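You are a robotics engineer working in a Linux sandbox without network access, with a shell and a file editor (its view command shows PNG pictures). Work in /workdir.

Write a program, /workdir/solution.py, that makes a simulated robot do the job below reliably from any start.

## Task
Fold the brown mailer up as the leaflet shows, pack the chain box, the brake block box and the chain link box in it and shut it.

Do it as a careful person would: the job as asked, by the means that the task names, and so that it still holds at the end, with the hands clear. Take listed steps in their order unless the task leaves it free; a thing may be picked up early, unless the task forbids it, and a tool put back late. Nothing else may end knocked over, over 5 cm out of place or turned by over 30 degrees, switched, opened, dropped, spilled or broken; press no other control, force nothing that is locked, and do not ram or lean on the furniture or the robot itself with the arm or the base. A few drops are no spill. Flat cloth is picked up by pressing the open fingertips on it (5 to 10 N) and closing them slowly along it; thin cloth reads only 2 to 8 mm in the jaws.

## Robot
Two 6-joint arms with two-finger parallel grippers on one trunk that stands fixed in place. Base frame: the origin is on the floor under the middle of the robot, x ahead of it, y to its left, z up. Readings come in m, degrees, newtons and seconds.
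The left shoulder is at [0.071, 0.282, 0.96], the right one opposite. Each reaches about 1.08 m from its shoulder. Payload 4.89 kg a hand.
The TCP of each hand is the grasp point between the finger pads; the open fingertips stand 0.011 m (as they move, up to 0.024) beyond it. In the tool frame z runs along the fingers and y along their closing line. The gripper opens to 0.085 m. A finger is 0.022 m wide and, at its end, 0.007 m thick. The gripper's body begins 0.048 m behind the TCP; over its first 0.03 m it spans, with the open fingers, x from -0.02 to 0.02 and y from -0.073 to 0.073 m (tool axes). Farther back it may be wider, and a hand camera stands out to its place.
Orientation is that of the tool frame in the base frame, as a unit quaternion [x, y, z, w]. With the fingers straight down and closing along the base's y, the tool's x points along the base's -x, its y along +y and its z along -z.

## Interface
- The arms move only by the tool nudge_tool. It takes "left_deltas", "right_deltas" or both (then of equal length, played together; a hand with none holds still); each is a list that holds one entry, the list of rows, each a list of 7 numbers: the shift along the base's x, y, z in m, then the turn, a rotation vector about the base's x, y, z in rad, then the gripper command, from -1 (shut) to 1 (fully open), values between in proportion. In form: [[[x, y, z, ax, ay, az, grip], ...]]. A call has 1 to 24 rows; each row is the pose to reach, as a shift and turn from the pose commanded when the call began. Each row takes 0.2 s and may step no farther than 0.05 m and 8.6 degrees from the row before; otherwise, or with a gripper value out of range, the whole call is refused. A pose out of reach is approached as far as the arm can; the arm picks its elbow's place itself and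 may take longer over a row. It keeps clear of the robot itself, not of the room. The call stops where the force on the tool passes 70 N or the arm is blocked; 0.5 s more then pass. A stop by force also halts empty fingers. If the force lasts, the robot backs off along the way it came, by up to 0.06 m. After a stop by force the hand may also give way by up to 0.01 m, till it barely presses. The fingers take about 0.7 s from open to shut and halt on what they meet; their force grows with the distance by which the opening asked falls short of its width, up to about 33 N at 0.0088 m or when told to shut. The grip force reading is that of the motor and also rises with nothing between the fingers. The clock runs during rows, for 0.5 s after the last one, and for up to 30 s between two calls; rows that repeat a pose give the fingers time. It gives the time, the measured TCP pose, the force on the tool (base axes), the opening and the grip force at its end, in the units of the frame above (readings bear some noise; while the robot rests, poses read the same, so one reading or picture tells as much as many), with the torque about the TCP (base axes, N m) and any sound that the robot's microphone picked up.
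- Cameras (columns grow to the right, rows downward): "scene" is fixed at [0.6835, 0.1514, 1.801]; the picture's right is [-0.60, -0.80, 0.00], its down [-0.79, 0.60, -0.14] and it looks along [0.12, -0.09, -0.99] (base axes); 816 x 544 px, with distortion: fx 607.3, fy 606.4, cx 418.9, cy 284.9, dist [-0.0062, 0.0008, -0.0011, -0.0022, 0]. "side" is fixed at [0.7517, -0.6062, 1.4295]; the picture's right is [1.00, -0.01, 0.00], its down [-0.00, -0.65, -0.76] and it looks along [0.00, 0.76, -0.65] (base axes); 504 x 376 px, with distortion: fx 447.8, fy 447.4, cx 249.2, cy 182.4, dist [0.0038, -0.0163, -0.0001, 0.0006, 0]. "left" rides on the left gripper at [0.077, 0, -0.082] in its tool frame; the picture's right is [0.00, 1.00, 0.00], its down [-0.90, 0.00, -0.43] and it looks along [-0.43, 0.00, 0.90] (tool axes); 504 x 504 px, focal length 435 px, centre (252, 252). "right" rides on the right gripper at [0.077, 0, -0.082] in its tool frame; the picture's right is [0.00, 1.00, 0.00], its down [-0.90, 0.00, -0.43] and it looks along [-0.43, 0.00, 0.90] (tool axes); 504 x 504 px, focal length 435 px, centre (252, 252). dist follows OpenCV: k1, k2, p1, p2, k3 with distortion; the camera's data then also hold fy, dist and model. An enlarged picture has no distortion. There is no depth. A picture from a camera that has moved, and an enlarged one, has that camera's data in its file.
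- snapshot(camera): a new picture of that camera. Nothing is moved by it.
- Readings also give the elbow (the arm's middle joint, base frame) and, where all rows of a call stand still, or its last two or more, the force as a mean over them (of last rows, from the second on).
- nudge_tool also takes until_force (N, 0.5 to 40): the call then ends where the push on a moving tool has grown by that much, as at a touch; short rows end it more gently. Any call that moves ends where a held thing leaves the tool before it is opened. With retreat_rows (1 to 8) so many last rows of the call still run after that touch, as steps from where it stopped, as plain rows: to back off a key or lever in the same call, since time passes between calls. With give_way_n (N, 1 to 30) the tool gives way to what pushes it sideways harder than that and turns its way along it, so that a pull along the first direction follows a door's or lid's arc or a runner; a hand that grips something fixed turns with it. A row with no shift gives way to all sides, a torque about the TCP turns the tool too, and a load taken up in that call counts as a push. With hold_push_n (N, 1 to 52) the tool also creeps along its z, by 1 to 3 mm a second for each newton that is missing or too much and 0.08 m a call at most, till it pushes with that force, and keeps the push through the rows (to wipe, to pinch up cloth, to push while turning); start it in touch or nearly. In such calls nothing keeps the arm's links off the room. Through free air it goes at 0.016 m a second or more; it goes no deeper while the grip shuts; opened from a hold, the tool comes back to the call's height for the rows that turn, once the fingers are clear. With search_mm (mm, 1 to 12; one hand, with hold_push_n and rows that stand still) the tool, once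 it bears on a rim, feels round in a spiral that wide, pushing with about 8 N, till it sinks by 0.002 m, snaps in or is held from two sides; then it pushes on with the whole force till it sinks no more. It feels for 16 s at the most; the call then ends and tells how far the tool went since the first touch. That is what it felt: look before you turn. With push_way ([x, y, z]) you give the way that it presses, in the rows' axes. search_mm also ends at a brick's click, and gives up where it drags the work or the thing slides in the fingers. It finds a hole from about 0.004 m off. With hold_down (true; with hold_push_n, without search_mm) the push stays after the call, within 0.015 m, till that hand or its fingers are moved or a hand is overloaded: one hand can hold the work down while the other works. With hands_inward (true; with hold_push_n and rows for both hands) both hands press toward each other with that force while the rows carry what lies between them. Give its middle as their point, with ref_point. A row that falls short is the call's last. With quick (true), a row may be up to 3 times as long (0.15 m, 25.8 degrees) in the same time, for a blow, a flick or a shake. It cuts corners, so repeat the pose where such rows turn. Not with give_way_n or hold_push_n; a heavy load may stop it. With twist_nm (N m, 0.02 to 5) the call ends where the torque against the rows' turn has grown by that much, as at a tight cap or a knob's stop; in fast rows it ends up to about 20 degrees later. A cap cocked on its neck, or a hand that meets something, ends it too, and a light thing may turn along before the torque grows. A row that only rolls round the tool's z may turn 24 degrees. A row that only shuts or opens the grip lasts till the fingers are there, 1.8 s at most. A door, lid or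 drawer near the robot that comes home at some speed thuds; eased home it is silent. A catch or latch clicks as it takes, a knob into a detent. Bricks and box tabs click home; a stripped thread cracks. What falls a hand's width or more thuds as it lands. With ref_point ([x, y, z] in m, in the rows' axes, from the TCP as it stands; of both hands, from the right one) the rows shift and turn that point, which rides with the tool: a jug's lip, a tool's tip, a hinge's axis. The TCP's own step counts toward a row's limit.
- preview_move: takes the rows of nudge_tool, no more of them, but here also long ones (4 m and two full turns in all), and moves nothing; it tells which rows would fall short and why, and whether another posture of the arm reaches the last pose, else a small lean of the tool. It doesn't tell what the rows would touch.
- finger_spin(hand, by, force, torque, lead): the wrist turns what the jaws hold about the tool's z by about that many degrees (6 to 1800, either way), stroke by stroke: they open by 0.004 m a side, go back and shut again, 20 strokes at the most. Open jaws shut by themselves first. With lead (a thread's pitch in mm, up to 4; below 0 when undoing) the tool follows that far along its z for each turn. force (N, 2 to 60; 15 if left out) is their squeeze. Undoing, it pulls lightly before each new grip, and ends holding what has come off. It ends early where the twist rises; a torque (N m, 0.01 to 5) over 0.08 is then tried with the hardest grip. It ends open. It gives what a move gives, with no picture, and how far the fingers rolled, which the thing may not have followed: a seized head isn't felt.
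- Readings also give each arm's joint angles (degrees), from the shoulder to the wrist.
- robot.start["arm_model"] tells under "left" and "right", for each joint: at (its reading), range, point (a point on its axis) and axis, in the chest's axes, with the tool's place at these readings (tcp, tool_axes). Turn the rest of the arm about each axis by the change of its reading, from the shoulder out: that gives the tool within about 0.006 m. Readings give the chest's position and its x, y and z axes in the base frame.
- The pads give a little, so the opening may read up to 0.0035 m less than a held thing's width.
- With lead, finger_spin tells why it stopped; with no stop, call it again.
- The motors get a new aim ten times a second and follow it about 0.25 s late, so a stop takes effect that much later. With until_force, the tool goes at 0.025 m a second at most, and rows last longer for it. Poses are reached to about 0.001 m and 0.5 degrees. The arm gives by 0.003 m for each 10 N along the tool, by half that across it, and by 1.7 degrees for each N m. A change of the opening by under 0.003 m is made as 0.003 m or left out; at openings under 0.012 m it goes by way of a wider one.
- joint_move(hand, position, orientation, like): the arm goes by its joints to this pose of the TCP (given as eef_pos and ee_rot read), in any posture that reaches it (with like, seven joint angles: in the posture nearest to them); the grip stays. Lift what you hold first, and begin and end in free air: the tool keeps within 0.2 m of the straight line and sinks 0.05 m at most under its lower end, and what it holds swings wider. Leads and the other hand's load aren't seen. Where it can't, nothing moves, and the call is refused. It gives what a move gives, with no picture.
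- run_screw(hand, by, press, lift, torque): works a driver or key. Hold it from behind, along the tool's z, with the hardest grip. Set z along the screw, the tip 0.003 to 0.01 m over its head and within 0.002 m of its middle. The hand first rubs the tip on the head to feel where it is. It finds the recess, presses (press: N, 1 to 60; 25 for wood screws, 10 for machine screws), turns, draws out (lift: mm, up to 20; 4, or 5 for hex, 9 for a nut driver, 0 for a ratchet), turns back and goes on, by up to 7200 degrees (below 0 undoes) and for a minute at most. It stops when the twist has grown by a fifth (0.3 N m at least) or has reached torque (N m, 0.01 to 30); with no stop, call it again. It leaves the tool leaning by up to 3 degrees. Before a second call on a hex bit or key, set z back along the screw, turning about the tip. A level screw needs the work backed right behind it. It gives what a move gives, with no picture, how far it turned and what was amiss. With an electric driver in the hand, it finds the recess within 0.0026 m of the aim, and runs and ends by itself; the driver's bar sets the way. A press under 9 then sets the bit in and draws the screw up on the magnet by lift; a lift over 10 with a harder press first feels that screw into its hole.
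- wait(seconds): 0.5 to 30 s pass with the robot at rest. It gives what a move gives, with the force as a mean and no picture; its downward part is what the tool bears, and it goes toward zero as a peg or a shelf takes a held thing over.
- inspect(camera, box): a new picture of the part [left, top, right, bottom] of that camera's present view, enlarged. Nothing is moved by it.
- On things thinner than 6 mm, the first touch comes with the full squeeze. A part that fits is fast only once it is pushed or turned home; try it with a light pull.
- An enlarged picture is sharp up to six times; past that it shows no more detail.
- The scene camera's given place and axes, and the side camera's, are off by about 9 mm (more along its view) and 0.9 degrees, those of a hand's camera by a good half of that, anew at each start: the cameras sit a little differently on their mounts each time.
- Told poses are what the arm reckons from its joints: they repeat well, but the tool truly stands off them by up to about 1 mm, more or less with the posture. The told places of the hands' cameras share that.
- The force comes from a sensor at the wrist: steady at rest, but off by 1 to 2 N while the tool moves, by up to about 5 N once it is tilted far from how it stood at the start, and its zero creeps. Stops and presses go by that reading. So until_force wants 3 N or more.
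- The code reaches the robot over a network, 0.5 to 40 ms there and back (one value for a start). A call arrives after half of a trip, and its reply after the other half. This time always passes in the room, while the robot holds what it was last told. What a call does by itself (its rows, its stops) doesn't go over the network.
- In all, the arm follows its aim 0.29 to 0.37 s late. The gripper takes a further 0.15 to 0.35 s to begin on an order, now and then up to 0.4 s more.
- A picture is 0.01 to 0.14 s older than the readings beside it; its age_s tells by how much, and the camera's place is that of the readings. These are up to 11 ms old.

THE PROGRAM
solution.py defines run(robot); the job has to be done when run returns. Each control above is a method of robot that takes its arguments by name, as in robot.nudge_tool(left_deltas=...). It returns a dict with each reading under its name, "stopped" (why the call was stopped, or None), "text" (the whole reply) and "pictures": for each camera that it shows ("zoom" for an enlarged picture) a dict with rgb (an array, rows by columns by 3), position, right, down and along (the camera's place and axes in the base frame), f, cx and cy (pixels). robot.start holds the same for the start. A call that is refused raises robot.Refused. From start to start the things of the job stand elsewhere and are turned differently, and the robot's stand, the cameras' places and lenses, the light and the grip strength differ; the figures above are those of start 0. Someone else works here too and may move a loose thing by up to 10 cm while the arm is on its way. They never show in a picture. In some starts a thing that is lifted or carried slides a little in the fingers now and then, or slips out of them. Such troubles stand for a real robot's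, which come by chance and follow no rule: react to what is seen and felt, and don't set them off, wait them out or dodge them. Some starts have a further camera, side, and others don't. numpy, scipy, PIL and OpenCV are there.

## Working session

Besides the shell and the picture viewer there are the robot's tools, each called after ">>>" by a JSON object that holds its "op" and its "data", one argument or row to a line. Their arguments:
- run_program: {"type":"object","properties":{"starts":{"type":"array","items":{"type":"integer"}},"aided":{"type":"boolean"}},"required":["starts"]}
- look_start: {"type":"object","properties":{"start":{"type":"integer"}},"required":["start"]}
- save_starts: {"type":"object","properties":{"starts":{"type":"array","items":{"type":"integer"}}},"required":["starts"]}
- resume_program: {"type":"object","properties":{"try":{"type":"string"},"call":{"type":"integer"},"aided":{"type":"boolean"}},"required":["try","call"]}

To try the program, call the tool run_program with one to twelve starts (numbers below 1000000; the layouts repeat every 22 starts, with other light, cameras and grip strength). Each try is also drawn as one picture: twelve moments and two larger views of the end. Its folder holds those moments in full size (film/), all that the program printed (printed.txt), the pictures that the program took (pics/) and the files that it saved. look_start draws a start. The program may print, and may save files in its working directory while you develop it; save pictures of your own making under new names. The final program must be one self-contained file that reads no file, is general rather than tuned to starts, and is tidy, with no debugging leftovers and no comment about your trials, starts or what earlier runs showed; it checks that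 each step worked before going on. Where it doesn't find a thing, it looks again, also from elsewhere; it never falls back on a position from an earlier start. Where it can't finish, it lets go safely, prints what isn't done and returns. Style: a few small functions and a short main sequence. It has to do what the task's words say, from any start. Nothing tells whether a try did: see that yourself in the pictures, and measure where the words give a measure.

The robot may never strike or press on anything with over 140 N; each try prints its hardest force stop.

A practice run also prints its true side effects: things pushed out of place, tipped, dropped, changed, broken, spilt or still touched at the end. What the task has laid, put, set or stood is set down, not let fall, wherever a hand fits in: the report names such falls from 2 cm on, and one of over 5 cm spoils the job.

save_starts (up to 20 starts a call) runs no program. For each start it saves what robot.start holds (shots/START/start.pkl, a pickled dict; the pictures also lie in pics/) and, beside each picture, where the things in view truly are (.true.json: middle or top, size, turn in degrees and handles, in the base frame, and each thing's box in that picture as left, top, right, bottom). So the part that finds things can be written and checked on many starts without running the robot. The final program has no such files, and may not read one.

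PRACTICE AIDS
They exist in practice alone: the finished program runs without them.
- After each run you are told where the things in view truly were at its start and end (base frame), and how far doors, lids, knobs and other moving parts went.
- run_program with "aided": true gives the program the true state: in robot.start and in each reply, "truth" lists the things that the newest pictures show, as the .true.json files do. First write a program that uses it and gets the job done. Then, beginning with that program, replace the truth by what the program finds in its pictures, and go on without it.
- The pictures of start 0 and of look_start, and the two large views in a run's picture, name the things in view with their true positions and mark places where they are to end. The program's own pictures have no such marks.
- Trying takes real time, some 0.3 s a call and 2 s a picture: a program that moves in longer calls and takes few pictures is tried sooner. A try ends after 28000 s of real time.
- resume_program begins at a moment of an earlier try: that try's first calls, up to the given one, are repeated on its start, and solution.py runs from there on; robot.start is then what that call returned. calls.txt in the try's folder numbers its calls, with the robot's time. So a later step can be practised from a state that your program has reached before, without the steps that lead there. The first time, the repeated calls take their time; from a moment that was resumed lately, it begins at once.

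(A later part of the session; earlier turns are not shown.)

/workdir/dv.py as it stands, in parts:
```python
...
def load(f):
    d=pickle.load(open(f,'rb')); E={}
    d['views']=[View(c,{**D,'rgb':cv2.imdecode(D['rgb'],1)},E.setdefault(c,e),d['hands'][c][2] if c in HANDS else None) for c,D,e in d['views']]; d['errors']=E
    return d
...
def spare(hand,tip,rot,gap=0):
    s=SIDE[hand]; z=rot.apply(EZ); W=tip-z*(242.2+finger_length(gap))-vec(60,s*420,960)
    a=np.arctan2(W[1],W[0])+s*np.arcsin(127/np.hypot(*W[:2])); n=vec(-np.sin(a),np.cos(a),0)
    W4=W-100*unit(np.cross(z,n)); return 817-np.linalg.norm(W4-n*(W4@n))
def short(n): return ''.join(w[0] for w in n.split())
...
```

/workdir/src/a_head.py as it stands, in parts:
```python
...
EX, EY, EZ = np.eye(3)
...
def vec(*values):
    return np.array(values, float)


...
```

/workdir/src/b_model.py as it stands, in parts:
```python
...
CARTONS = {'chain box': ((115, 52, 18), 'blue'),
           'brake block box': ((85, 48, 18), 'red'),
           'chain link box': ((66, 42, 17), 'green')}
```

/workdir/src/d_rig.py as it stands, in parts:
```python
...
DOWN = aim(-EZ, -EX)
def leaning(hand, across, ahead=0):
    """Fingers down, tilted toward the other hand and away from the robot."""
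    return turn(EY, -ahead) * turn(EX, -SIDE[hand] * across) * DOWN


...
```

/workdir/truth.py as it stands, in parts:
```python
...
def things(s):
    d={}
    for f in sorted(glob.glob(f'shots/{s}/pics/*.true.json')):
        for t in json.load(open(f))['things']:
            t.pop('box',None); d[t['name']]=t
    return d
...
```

```bash
cd /workdir; cat truth.py dry.py; ls runs | tail -8
```

```text
import json,glob,pickle
def things(s):
    d={}
    for f in sorted(glob.glob(f'shots/{s}/pics/*.true.json')):
        for t in json.load(open(f))['things']:
            t.pop('box',None); d[t['name']]=t
    return d
def start(s): return pickle.load(open(f'shots/{s}/start.pkl','rb'))
"dry run of the steps with a perfect fake robot: least reach to spare per step"
from dv import *
class Fake:
    Refused=KeyError
    def __init__(s):
        s.st={'pictures':{},'text':'','stopped':None}; s.worst={}
        for h in HANDS: s.st.update({h+'_eef_pos':vec(.55,.3+SIDE[h]*.25,1),h+'_ee_rot':[0,1,0,0],h+'_opening':0,h+'_ft_force':np.zeros(3)})
        s.start=s.st
    def wait(s,**k): return s.st
    def nudge_tool(s,**k):
        f=sys._getframe(1)
        while 'self' in f.f_locals: f=f.f_back
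        for h in HANDS:
            if h+'_deltas' not in k: continue
            p,R=s.st[h+'_eef_pos'],Rot.from_quat(s.st[h+'_ee_rot']); last=np.zeros(3)
            for r in np.array(k[h+'_deltas'][0]):
                P,Q=p+r[:3],Rot.from_rotvec(r[3:6])*R; key=(f.f_code.co_name,h)
                if np.linalg.norm(r[:3]-last)>.05: print('LONG',key,np.linalg.norm(r[:3]-last))
                last=r[:3]; s.worst[key]=min(s.worst.get(key,999),spare(h,P*1000+Q.apply(EZ*24),Q))
            s.st.update({h+'_eef_pos':P,h+'_ee_rot':Q.as_quat(),h+'_opening':(r[6]+1)*.0425})
        return s.st
for pose in ((726,280,0),(676,325,0),(676,215,0)):
    F=Fake(); rig=Rig(F); rig.pose=vec(*pose); rig.folds={'back wall':60,'lid':0}
    def t(f,*a):
        try: f(rig,*a)
        except Failed as e: pass
    t(raise_back_wall,'left'); t(pin,'right',25,-20,leaning('right',35,5)); t(raise_front_wall,'left')
    for h in HANDS: rig.go(h,lookout(h)); t(fold_ear,h,-1); t(fold_ear,h,1); t(crease_inner_wall,h)
    t(hold_back_wall); t(right_front_wall)
    for h in HANDS: t(raise_outer_wall,h); t(roll_side,h); t(crease_wing,h); t(clamp,h)
    t(prop_front_wall); t(crease_tuck_flap,'left'); t(shut_lid,'left')
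    print(pose,{k:round(v) for k,v in F.worst.items() if v<60})
from truth import *
w=[]
for s in range(22):
    for n in CARTONS:
        t=things(s)[n]; p=vec(t['centre'][0]*1000,t['centre'][1]*1000,t['yaw'])
        w.append(([round(spare('right',place(rig.pose,a),r,g)) for a,r,g in grasp(rig,n,p)],s,n))
print(sorted(w)[:6])
for p in ((771,308),(760,342),(792,215)):
    print([round(spare('right',*(lambda a:(place((*p,0),a[0]),a[1]))(viewpoint(vec(x,y,0),turn(EZ,yaw)*leaning('right',0,ah),380)))) for x,y,yaw,ah in ((40, 0, 70, 28), (20, -130, 0, 15))])
print(spare('right',vec(60+880,-420,855),DOWN,50))
060_start38
060_start8
061_start1
061_start5
062_start1
062_start5
063_start1
063_start5
```

View /workdir/start0/pics/000_scene.png

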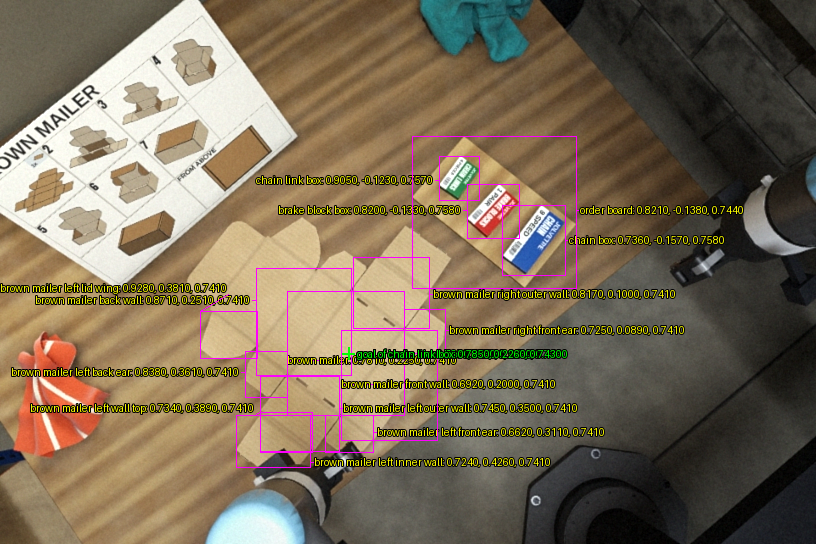

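```bash
cd /workdir; awk '1' runs/063_start1/log.txt | grep -v ' insp [a-z]*$\| snap [a-z]*$' | grep -v '^[0-9]* look:1 [LR]([-0-9,]*)$' | cut -c1-170
```

```text
1 park:2 L(450,531,300) R(450,-430,300) M=771,308,-12
5 survey:9 L(5,130,262) M=7,-12,-12
7 survey:9 L(6,-130,262)
9 survey:9 L(85,43,258)
11 survey:9 L(40,37,260)
13 park:2 L(-314,210,299)
14 survey:9 R(-7,-128,225)
16 survey:9 R(-62,-130,250)
18 park:2 R(-314,-750,300)
[769.8 308.2 -12. ] [771. 308. -12.] {'scene': array([ 5.4, 12.6, -0.9,  1.2,  0.2,  0.1]), 'right': array([ 0.7, -0.7,  9.7, -0.4,  0.2, -0.3]), 'left': array([-0.3, -4.
19 main:2 snap scene M=1,0,0
goal [727.  283.2   0. ]
20 slide_blank:2 L(0,0,8) o85.3
21 slide_blank:3 L(0,0,2) F(-5,-1,13) o85.5
22 slide_blank:8 L(-43,-36,2) F(0,4,9) o86.5 M=-37,-27,10
23 slide_blank:10 L(-44,-39,25) o85.3
24 look:1 L(-91,114,324) M=8,9,-4
28 raise_back_wall:7 L(100,149,121) R(-124,-59,120) M=0,0,0
29 raise_back_wall:7 L(250,115,27) F(-3,-1,1) R(-124,-30,12)
30 raise_back_wall:9 R(-124,-30,-6) F(-1,0,3) M=-2,0,0t9 bw=-1 fw=-4
31 raise_back_wall:10 L(250,59,27) M=-2,-1,0t9
32 raise_back_wall:11 L(252,59,19) F(-3,0,0) R(-124,-30,15) M=-2,-1,-1t7 bw=0 fw=-1
33 raise_back_wall:13 R(-60,-9,60)
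34 pin:2 R(-31,0,14) F(0,0,2) M=-2,-1,-1t5 bw=2 fw=1 l=2
35 pin:3 R(-31,0,9) F(-3,-7,31) M=-1,-2,-1 bw=9 l=6 lw=3
36 pin:5 R(-30,0,9) F(1,-1,30)
37 raise_back_wall:15 L(-67,59,146) F(1,-2,5) M=-2,-2,-1 bw=130 l=7 lw=6
38 raise_back_wall:16 L(193,58,134) F(-1,0,4) bw=55 l=1 lw=5
39 raise_back_wall:17 L(192,218,133) F(-3,-1,0)
40 raise_back_wall:18 L(1,231,199) F(-3,0,0)
45 main:9 R(-30,0,21) M=-1,-1,0
46 main:9 R(20,-20,50)
47 pin:2 R(25,-20,14)
48 pin:3 R(25,-20,4) F(-9,-5,29)
49 pin:5 R(25,-20,5) F(-1,0,30)
54 raise_front_wall:6 L(-133,47,-19) F(1,-2,-2) M=0,0,0
55 raise_front_wall:7 L(-28,45,39) F(-6,0,4) fw=138 lfe=-5 rfe=-5
56 raise_front_wall:8 wait  M=1,0,0 lfe=-6 rfe=-6
57 raise_front_wall:9 L(-116,45,79) fw=82 lfe=-1 rfe=-1
62 fold_ear:7 L(-96,126,18) F(-3,1,1) M=0,0,0
63 fold_ear:8 L(-38,46,19) F(-2,2,1) fw=74 lfe=164
64 fold_ear:10 wait  lfe=165
65 fold_ear:11 L(-1,199,130) F(-3,0,1) lfe=91
70 fold_ear:7 L(94,125,18) F(-3,0,1) M=-1,0,0
71 fold_ear:8 L(37,45,17) F(-3,0,0) bw=51 lbe=161
72 fold_ear:10 wait 
73 fold_ear:11 L(-1,200,130) F(-3,1,1) lbe=89
78 crease_inner_wall:4 L(-1,258,5) M=0,0,0
79 crease_inner_wall:5 L(-1,258,0) >> stopped in row 5 (left hand): the force on the tool changed by as much as was asked; the commanded pose now lies on the row's line, 
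80 crease_inner_wall:6 L(0,256,0)
81 crease_inner_wall:7 L(0,255,0) F(-1,4,0)
82 crease_inner_wall:17 L(1,202,70) F(-1,3,5) liw=68 lwt=8
83 crease_inner_wall:18 L(0,136,22) liw=150 lwt=10
84 crease_inner_wall:19 wait  lwt=9
85 crease_inner_wall:20 L(0,233,134) liw=89
90 main:13 R(23,-20,65) M=-1,-1,0 l=0
91 main:13 L(-31,149,131) R(0,-190,120) lwt=1
92 main:13 L(-1,9,111)
93 pin:2 L(-1,7,13)
94 pin:3 L(-1,7,3) F(-10,-1,31)
95 pin:5 L(0,7,3) F(-1,-2,29)
100 fold_ear:7 R(-95,-125,18) F(-3,-1,0) M=0,0,0
101 fold_ear:8 R(-37,-46,18) rfe=164
102 fold_ear:10 wait 
103 fold_ear:11 R(0,-200,130) F(-3,0,0) rfe=91
108 fold_ear:7 R(95,-125,18) F(-2,-1,1) rbe=4
109 fold_ear:8 R(38,-46,18) F(-3,-1,1) rbe=160
110 fold_ear:10 wait 
111 fold_ear:11 R(0,-200,130) F(-3,0,0) rbe=88
116 crease_inner_wall:4 R(0,-258,5)
117 crease_inner_wall:5 R(1,-258,0) >> stopped in row 5 (right hand): the force on the tool changed by as much as was asked; the commanded pose now lies on the row's line
118 crease_inner_wall:6 R(0,-257,0)
119 crease_inner_wall:7 R(0,-255,0) F(0,-6,1)
120 crease_inner_wall:17 R(0,-201,71) F(-1,-4,6) M=0,1,0 riw=68 rwt=9
121 crease_inner_wall:18 R(0,-135,22) riw=149 rwt=10
122 crease_inner_wall:19 wait  riw=150 rwt=9
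123 crease_inner_wall:20 R(0,-233,134) riw=89
128 main:16 L(-2,7,98) M=-2,0,0
133 hold_back_wall:7 L(43,90,24) o11.5 M=0,0,0
134 hold_back_wall:8 L(43,90,24) o2.7 lbe=90
135 hold_back_wall:9 L(32,90,10) o2.7 M=2,0,1 bw=92 l=-1 lbe=89
136 hold_back_wall:10 L(33,91,6) F(-6,-2,25) o2.7
141 right_front_wall:2 R(-70,-64,56) M=0,0,0 fw=89
142 right_front_wall:3 R(-110,-65,55) fw=82
143 raise_outer_wall:9 R(-15,-181,47) o40.5 M=1,0,0 rwt=1
144 raise_outer_wall:10 R(-15,-181,46) o3.5 riw=80 rwt=0
145 raise_outer_wall:11 R(-16,-129,106) o4.5 riw=61 row=49 rw=-1
146 raise_outer_wall:12 wait  riw=62
147 raise_outer_wall:13 R(-15,-156,86) o3.5 lbe=88 riw=68 row=30
148 raise_outer_wall:14 R(-15,-149,137) o30.0 riw=72
153 roll_side:8 R(-13,-139,57) F(-2,-1,1) o70.0 riw=104 row=29 rwt=2
154 roll_side:9 R(-11,-77,80) F(0,-6,1) o58.7 rbe=89 riw=76 row=85 rw=-3 rwt=-3
155 roll_side:10 R(-9,-70,51) o50.0 rbe=90 riw=121 row=90 rwt=4
156 roll_side:12 R(-8,-78,47) o35.2 bw=91 riw=133 rwt=5
157 roll_side:12 R(-8,-82,47) F(2,5,1) o24.5 rfe=90 riw=136 rw=-2 rwt=14
158 roll_side:12 R(-8,-87,46) F(1,3,1) o16.5 rbe=91 riw=128 rwt=36
159 roll_side:12 R(-9,-88,46) F(3,5,0) o13.5 rbe=90 riw=126 rwt=44
160 roll_side:12 R(-8,-89,46) o11.2 M=1,-1,0 riw=124 rwt=51
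161 roll_side:14 R(-1,-87,16) F(0,2,2) o16.0 riw=125 rwt=48
162 roll_side:15 R(0,-91,12) F(-2,2,3) o9.2 riw=122 rwt=57
163 prop_front_wall:3 L(-70,60,54) o14.0 M=5,-2,-1 fw=83 lbe=86 riw=120 rwt=60
164 lock_side:3 R(3,-92,12) F(-2,-7,30) o9.5 riw=119 rwt=61
165 lock_side:3 R(3,-91,11) F(-2,-8,40) o9.5 riw=112 rwt=68
166 lock_side:3 R(3,-91,9) F(-5,-10,50) o9.5 M=4,-1,-1 bw=90 fw=87 riw=94 rwt=87 >> heard: click, click
167 lock_side:4 R(2,-88,7) F(-3,-4,45) o19.5 M=4,-1,0 fw=88 riw=86 rwt=94
168 lock_side:5 R(-4,-94,42) o19.5 M=2,-3,0 rwt=93
169 main:18 R(-4,-95,42) o9.5 M=2,-5,0 riw=88
170 main:18 R(-4,-94,42) F(-3,-4,15) o9.5
171 main:18 L(-94,59,55) o14.0
176 raise_outer_wall:9 L(-14,180,46) o40.5 M=0,0,0
177 raise_outer_wall:10 L(-14,181,47) o3.5 liw=80 lwt=0
178 raise_outer_wall:11 L(-15,129,105) o4.5 M=0,1,0 liw=60 low=50
179 raise_outer_wall:12 wait 
180 raise_outer_wall:13 L(-15,156,87) o3.5 liw=68 low=31
181 raise_outer_wall:14 L(-15,148,137) o30.0 liw=72
186 roll_side:8 L(-13,139,56) F(-3,1,1) o70.0 M=0,0,0 liw=104 lwt=2
187 roll_side:9 L(-11,75,79) o58.0 lbe=89 liw=91 low=88
188 roll_side:10 L(-7,70,51) o50.0 lbe=90 liw=120 low=90 lwt=4
189 roll_side:12 L(-7,78,47) o33.5 lfe=90 liw=134 lwt=5
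190 roll_side:12 L(-7,83,46) F(0,-3,-1) o22.7 liw=140 lwt=11
191 roll_side:12 L(-7,86,47) F(-1,-5,1) o19.2 M=0,1,0 liw=137 lwt=20
192 roll_side:12 L(-7,88,47) F(0,-6,0) o16.5 M=0,2,0 liw=133 lwt=30
193 roll_side:12 L(-7,88,47) F(0,-4,0) o15.2 liw=131 lwt=34
194 roll_side:14 L(1,88,17) F(0,-3,6) o17.3 liw=127 lwt=44
195 roll_side:15 L(1,91,14) F(-1,4,3) o9.2 liw=121 lwt=58 rw=-1
196 lock_side:3 L(1,91,12) F(-6,4,28) o9.2 M=0,1,0 liw=119 lwt=61
197 lock_side:3 L(1,91,9) F(-8,3,39) o9.5 liw=98 lwt=82 >> heard: click, click
198 lock_side:3 L(1,92,8) F(-12,3,48) o9.5 liw=91 lwt=90
199 lock_side:4 L(1,90,7) F(-6,0,44) o19.5 liw=86 lwt=94
200 lock_side:5 L(-4,89,47) o19.5 lwt=93
201 unclamp:2 L(-49,138,122) o23.5 fw=89
206 main:21 R(-7,-90,41) F(1,-1,4) o9.5 M=-1,0,0
207 main:21 R(-4,-218,41) F(0,2,5) o9.5 M=1,-128,1
208 main:21 R(-8,-89,41) F(0,-1,15) o9.5 M=-3,1,1
213 crease_tuck_flap:7 L(57,30,215) o60.5 M=0,0,0
214 crease_tuck_flap:8 L(57,31,215) o3.2 l=0 tf=1
215 crease_tuck_flap:9 L(93,30,176) F(2,-6,3) o3.2 M=1,0,-1 bw=85 fw=90 l=-29 tf=105
216 crease_tuck_flap:10 wait  bw=86 l=-30
217 crease_tuck_flap:11 L(76,30,200) F(2,-3,1) o3.2 bw=89 l=-20 tf=65
218 crease_tuck_flap:12 L(30,30,249) F(2,-3,-2) o40.0 l=-14 tf=61
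223 clamp:3 L(-25,90,50) F(1,-2,-1) o29.5 M=0,0,0
224 clamp:4 L(-25,90,50) F(1,-3,-2) o9.5 liw=87
225 clamp:5 L(-25,90,50) F(-4,-3,12) o9.5
226 unclamp:2 R(-52,-142,114) o23.5 rwt=92
231 park:2 R(-255,-594,300)
233 pack:5 R(203,-224,92) o74.7 M=1,0,0
235 pack:8 R(212,-220,18) o74.7
236 pack:9 R(212,-221,18) o52.5
237 pack:10 R(204,-224,92) F(0,-1,-3) o52.5
238 pack:12 R(1,0,48) F(1,-1,-2) o51.5 M=0,0,0 bw=90 liw=88 lwt=92
239 pack:13 R(0,0,32) F(-1,-1,-2) o51.5 >> stopped in row 7 (right hand): the force on the tool changed by as much as was asked; the commanded pose now lies on the row's 
240 pack:14 R(1,1,33) F(-3,0,1) o59.5 M=1,0,0 bw=87
241 pack:15 R(-7,0,110) o60.5 bw=89 tf=55
243 pack:17 R(-30,-121,131) o60.5 rw=4
244 park:2 R(-254,-594,300)
246 pack:5 R(125,-232,93) o70.0
248 pack:8 R(127,-232,25) F(2,-1,10) o72.7
249 pack:9 R(128,-232,28) F(3,-2,16) o46.0
250 pack:10 R(125,-232,93) o44.0
251 pack:12 R(0,0,67) o44.0
252 pack:13 R(1,0,26) o44.0
253 pack:14 R(2,0,26) o56.0 M=0,0,0
254 pack:15 R(-7,-1,110) o56.0 l=-15 tf=52
256 pack:17 R(-30,-121,131) o56.0 M=1,0,0
257 park:2 R(-254,-594,300)
259 pack:5 R(40,-230,92) o63.5
261 pack:8 R(39,-230,18) o63.5
262 pack:9 R(40,-230,19) o41.5
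263 pack:10 R(39,-230,93) o41.5
264 pack:12 R(1,0,85) o41.5 l=-16
265 pack:13 R(0,0,45) o41.5 M=0,0,0 l=-15
266 pack:14 R(1,-1,45) o50.0
267 pack:15 R(-8,0,110) o50.0 tf=50
269 pack:17 R(-30,-120,130) o50.0
274 crease_wing:6 R(104,-129,100) F(-3,0,0)
275 crease_wing:7 R(57,-40,118) F(-5,-2,1) M=2,2,1 l=-17 liw=89 rw=171
276 crease_wing:9 wait 
277 crease_wing:10 R(45,-200,154) F(-3,0,0) M=2,1,1 l=-14 rw=94
282 clamp:3 R(-24,-91,50) o29.5 M=0,0,0
283 clamp:4 R(-24,-90,50) o9.5 riw=89 rwt=91
284 clamp:5 R(-24,-90,50) F(-1,-3,12) o9.5
285 unclamp:2 L(-72,140,122) F(2,-2,-2) o23.5 M=-1,0,0 fw=89 lwt=91
290 crease_wing:6 L(104,129,100) F(-3,1,1) M=0,0,0
291 crease_wing:7 L(55,38,118) F(-4,1,2) M=2,-1,-1 l=-17 lw=172 lwt=90
292 crease_wing:9 wait 
293 crease_wing:10 L(43,200,154) F(-3,1,1) l=-14 lw=95
298 unclamp:2 R(-70,-141,123) o23.5 M=-1,0,0 rwt=90
303 shut_lid:17 L(108,14,215) o84.8 M=0,0,0 l=-13 tf=52
304 shut_lid:18 L(26,15,164) F(0,0,2) o42.8 bw=90 l=12 tf=110
305 shut_lid:20 L(-22,15,94) F(-1,-1,3) o56.5 M=1,0,0 bw=91 l=58
306 shut_lid:21 L(-50,15,73) F(0,0,3) o85.3 M=-1,1,0 l=91 tf=88
307 shut_lid:22 wait 
308 shut_lid:23 L(-50,14,131) o85.3
```

```bash
cd /workdir; ls runs/063_start5 | grep -v '^v_'; grep -n 'pack\|park' runs/063_start5/log.txt | grep -v snap | cut -c1-260 | tail -32; python3 - <<'E'
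from dv import *
from truth import *
for s in range(22):
    T=things(s); print(s,[ (round(T[n]['centre'][0]*1000),round(T[n]['centre'][1]*1000),round(T[n]['yaw']),round(np.hypot(T[n]['centre'][0]*1000-60,T[n]['centre'][1]*1000+420))) for n in CARTONS])
for f in sorted(glob.glob('runs/063*/v_*carton*')):
    d=load(f); t=d['truth'][d['name']]; print(f[5:21],short(d['name']),t['centre'],t['yaw'],t.get('tilt'),end=' | ')
E
```

```text
calls.txt
film
film.png
log.txt
pics
printed.txt
solution.py
18:18 park:2 R(-310,-741,299)
235:233 park:2 R(-193,-647,300)
237:235 pack:5 R(108,-200,92) o73.9
239:237 pack:8 R(108,-200,18) o73.9
240:238 pack:9 R(108,-200,18) o51.7
241:239 pack:10 R(108,-200,93) o48.0 >> stopped in row 3 (right hand): the held thing left the tool; the commanded pose is now the measured one
242:240 pack:10 R(109,-200,93) o48.0 M=0,-1,0
243:241 pack:12 R(0,1,48) o48.0 M=1,-2,0 l=-12 liw=89 lwt=92
244:242 pack:13 R(0,0,26) o48.0 M=1,-1,0 bw=89 lwt=91 >> stopped in row 10 (right hand): the force on the tool changed by as much as was asked; the commanded pose now lies on the row's line, as far along as the tool g
245:243 pack:14 R(0,0,27) F(2,-1,3) o59.2 M=0,-2,0 bw=86 fw=87
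246:244 pack:15 R(-8,0,110) o60.1 M=1,-1,0 bw=88 fw=88 l=-10 tf=45
248:246 pack:17 R(-30,-120,130) o60.1 rw=8
249:247 park:2 R(-193,-646,301) bw=89 l=-6
251:249 pack:5 R(112,-288,93) o70.4
253:251 pack:8 R(112,-289,19) o70.4
254:252 pack:9 R(113,-289,19) o48.0
255:253 pack:10 R(112,-288,94) o48.0
256:254 pack:12 R(3,1,75) F(3,4,11) o48.0 M=0,0,0 bw=90 l=-11 liw=90 lwt=90 tf=101
257:255 pack:13 R(5,1,77) F(0,-3,4) o48.0 M=0,-1,0 tf=99 >> stopped in row 1 (right hand): the force on the tool changed by as much as was asked; the commanded pose now lies on the row's line, as far along as the tool go
258:256 pack:14 R(5,0,79) F(0,-1,4) o56.3 bw=89 tf=98
259:257 pack:15 R(-9,-1,110) o56.3 l=-4 tf=62
261:259 pack:17 R(-31,-121,129) o56.3
262:260 park:2 R(-194,-647,299)
264:262 pack:5 R(101,-374,92) o64.0
266:264 pack:8 R(101,-374,18) o64.0
267:265 pack:9 R(101,-374,18) o41.6
268:266 pack:10 R(101,-374,93) o41.6
269:267 pack:12 R(2,-1,90) F(1,-4,10) o41.6 l=-8 tf=79
270:268 pack:13 R(4,-1,90) F(1,-2,7) o41.6 bw=90 >> stopped in row 4 (right hand): the force on the tool changed by as much as was asked; the commanded pose now lies on the row's line, as far along as the tool go
271:269 pack:14 R(5,-1,93) F(1,0,5) o50.8 tf=77
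272:270 pack:15 R(-9,-1,110) o50.8 l=-4 tf=62
274:272 pack:17 R(-32,-121,130) o50.8
0 [(736, -157, 105, 725), (820, -133, 100, 812), (905, -123, 107, 896)]
1 [(929, -73, -86, 936), (841, -81, -91, 851), (756, -76, -84, 776)]
2 [(699, -152, 83, 693), (786, -162, 78, 770), (869, -184, 85, 843)]
3 [(761, -231, -159, 726), (728, -149, -164, 721), (709, -66, -157, 739)]
4 [(902, -111, -83, 897), (815, -123, -88, 811), (729, -122, -81, 732)]
5 [(774, 1, -2, 829), (773, -88, -7, 787), (758, -172, 0, 741)]
6 [(881, -161, -93, 861), (793, -157, -98, 779), (710, -140, -91, 708)]
7 [(845, -120, -32, 840), (801, -196, -37, 774), (746, -262, -30, 704)]
8 [(816, -180, 114, 793), (895, -143, 109, 880), (978, -119, 116, 966)]
9 [(927, -193, -69, 896), (846, -227, -74, 809), (763, -247, -67, 724)]
10 [(692, -272, 163, 649), (717, -187, 158, 697), (753, -110, 165, 759)]
11 [(889, -133, -77, 877), (803, -155, -82, 789), (718, -162, -75, 707)]
12 [(687, -180, 104, 671), (772, -157, 99, 759), (857, -148, 106, 842)]
13 [(695, -43, 75, 738), (780, -64, 70, 803), (859, -97, 77, 862)]
14 [(786, -266, 173, 742), (795, -179, 168, 774), (818, -96, 175, 824)]
15 [(899, -236, -76, 859), (814, -259, -81, 771), (729, -267, -74, 686)]
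16 [(753, -108, 14, 760), (776, -193, 9, 751), (784, -278, 16, 738)]
17 [(705, -97, 91, 721), (793, -93, 86, 803), (878, -103, 93, 877)]
18 [(912, -13, 4, 944), (921, -101, -1, 918), (916, -186, 6, 887)]
19 [(785, -78, 100, 802), (871, -62, 95, 887), (957, -59, 102, 967)]
20 [(932, -122, -98, 922), (844, -113, -103, 842), (762, -90, -96, 776)]
21 [(702, -131, 55, 704), (775, -181, 50, 754), (837, -239, 57, 798)]
063_start1/v_019 clb [0.756, -0.076, 0.757] -84.0 0 | 063_start1/v_232 cb [0.929, -0.073, 0.758] -86.0 0 | 063_start1/v_234 cb [0.929, -0.073, 0.758] -86.0 0 | 063_start1/v_242 cb [0.726, 0.152, 0.752] -91.0 0 | 063_start1/v_245 bbb [0.841, -0.081, 0.758] -91.0 0 | 063_start1/v_247 bbb [0.841, -0.081, 0.758] -91.0 0 | 063_start1/v_255 bbb [0.895, -0.07, 0.758] -91.0 0 | 063_start1/v_258 clb [0.756, -0.076, 0.757] -84.0 0 | 063_start1/v_260 clb [0.756, -0.076, 0.757] -84.0 0 | 063_start1/v_268 clb [0.728, 0.155, 0.77] 177.0 0 | 063_start5/v_019 clb [0.758, -0.172, 0.757] 0.0 0 | 063_start5/v_234 cb [0.774, 0.001, 0.758] -2.0 0 | 063_start5/v_236 cb [0.774, 0.001, 0.758] -2.0 0 | 063_start5/v_245 cb [0.775, 0.001, 0.758] -3.0 0 | 063_start5/v_248 bbb [0.773, -0.088, 0.758] -7.0 0 | 063_start5/v_250 bbb [0.773, -0.088, 0.758] -7.0 0 | 063_start5/v_258 bbb [0.681, 0.206, 0.752] -1.0 0 | 063_start5/v_261 clb [0.758, -0.172, 0.757] 0.0 0 | 063_start5/v_263 clb [0.758, -0.172, 0.757] 0.0 0 | 063_start5/v_271 clb [0.682, 0.204, 0.77] -4.0 0 | 
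```

```bash
cd /workdir; python3 - <<'E'
from dv import *
for z in (12,35,90,130):
    print(z,[round(spare('right',vec(60+d,-420,740+z),DOWN,62)) for d in (880,900,920,940,967)])
for d in (940,967,1000,1050):
    print(d,[(l,round(spare('right',vec(60+d,-420,752),leaning('right',0,l),62)),round(spare('right',vec(60+d,-420,752)-leaning('right',0,l).apply(EZ*80),leaning('right',0,l),62))) for l in (0,4,8,12,16,20,30)])
E
python3 - <<'E'
import pickle,cv2,numpy as np
ims=[]
for f in ('runs/063_start1/pics/../../063_start1/v_234_carton.pkl','runs/063_start1/v_242_carton.pkl','runs/063_start1/v_268_carton.pkl'):
    d=pickle.load(open('/workdir/'+f,'rb')); ims.append(cv2.resize(cv2.imdecode(d['views'][0][1]['rgb'],1)[...,::-1],(378,378)))
cv2.imwrite('/workdir/tmp/m.jpg',np.hstack(ims))
E
```

```text
12 [44, 24, 4, -16, -43]
35 [42, 22, 2, -18, -45]
90 [35, 15, -5, -25, -52]
130 [27, 8, -12, -32, -58]
940 [(0, -16, -25), (4, 2, 0), (8, 20, 24), (12, 38, 48), (16, 54, 71), (20, 70, 93), (30, 104, 144)]
967 [(0, -43, -52), (4, -25, -27), (8, -7, -3), (12, 11, 21), (16, 27, 44), (20, 43, 66), (30, 76, 116)]
1000 [(0, -76, -85), (4, -58, -60), (8, -40, -36), (12, -23, -12), (16, -6, 11), (20, 9, 33), (30, 43, 83)]
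1050 [(0, -127, -135), (4, -108, -110), (8, -90, -86), (12, -73, -62), (16, -57, -39), (20, -41, -17), (30, -8, 33)]
```

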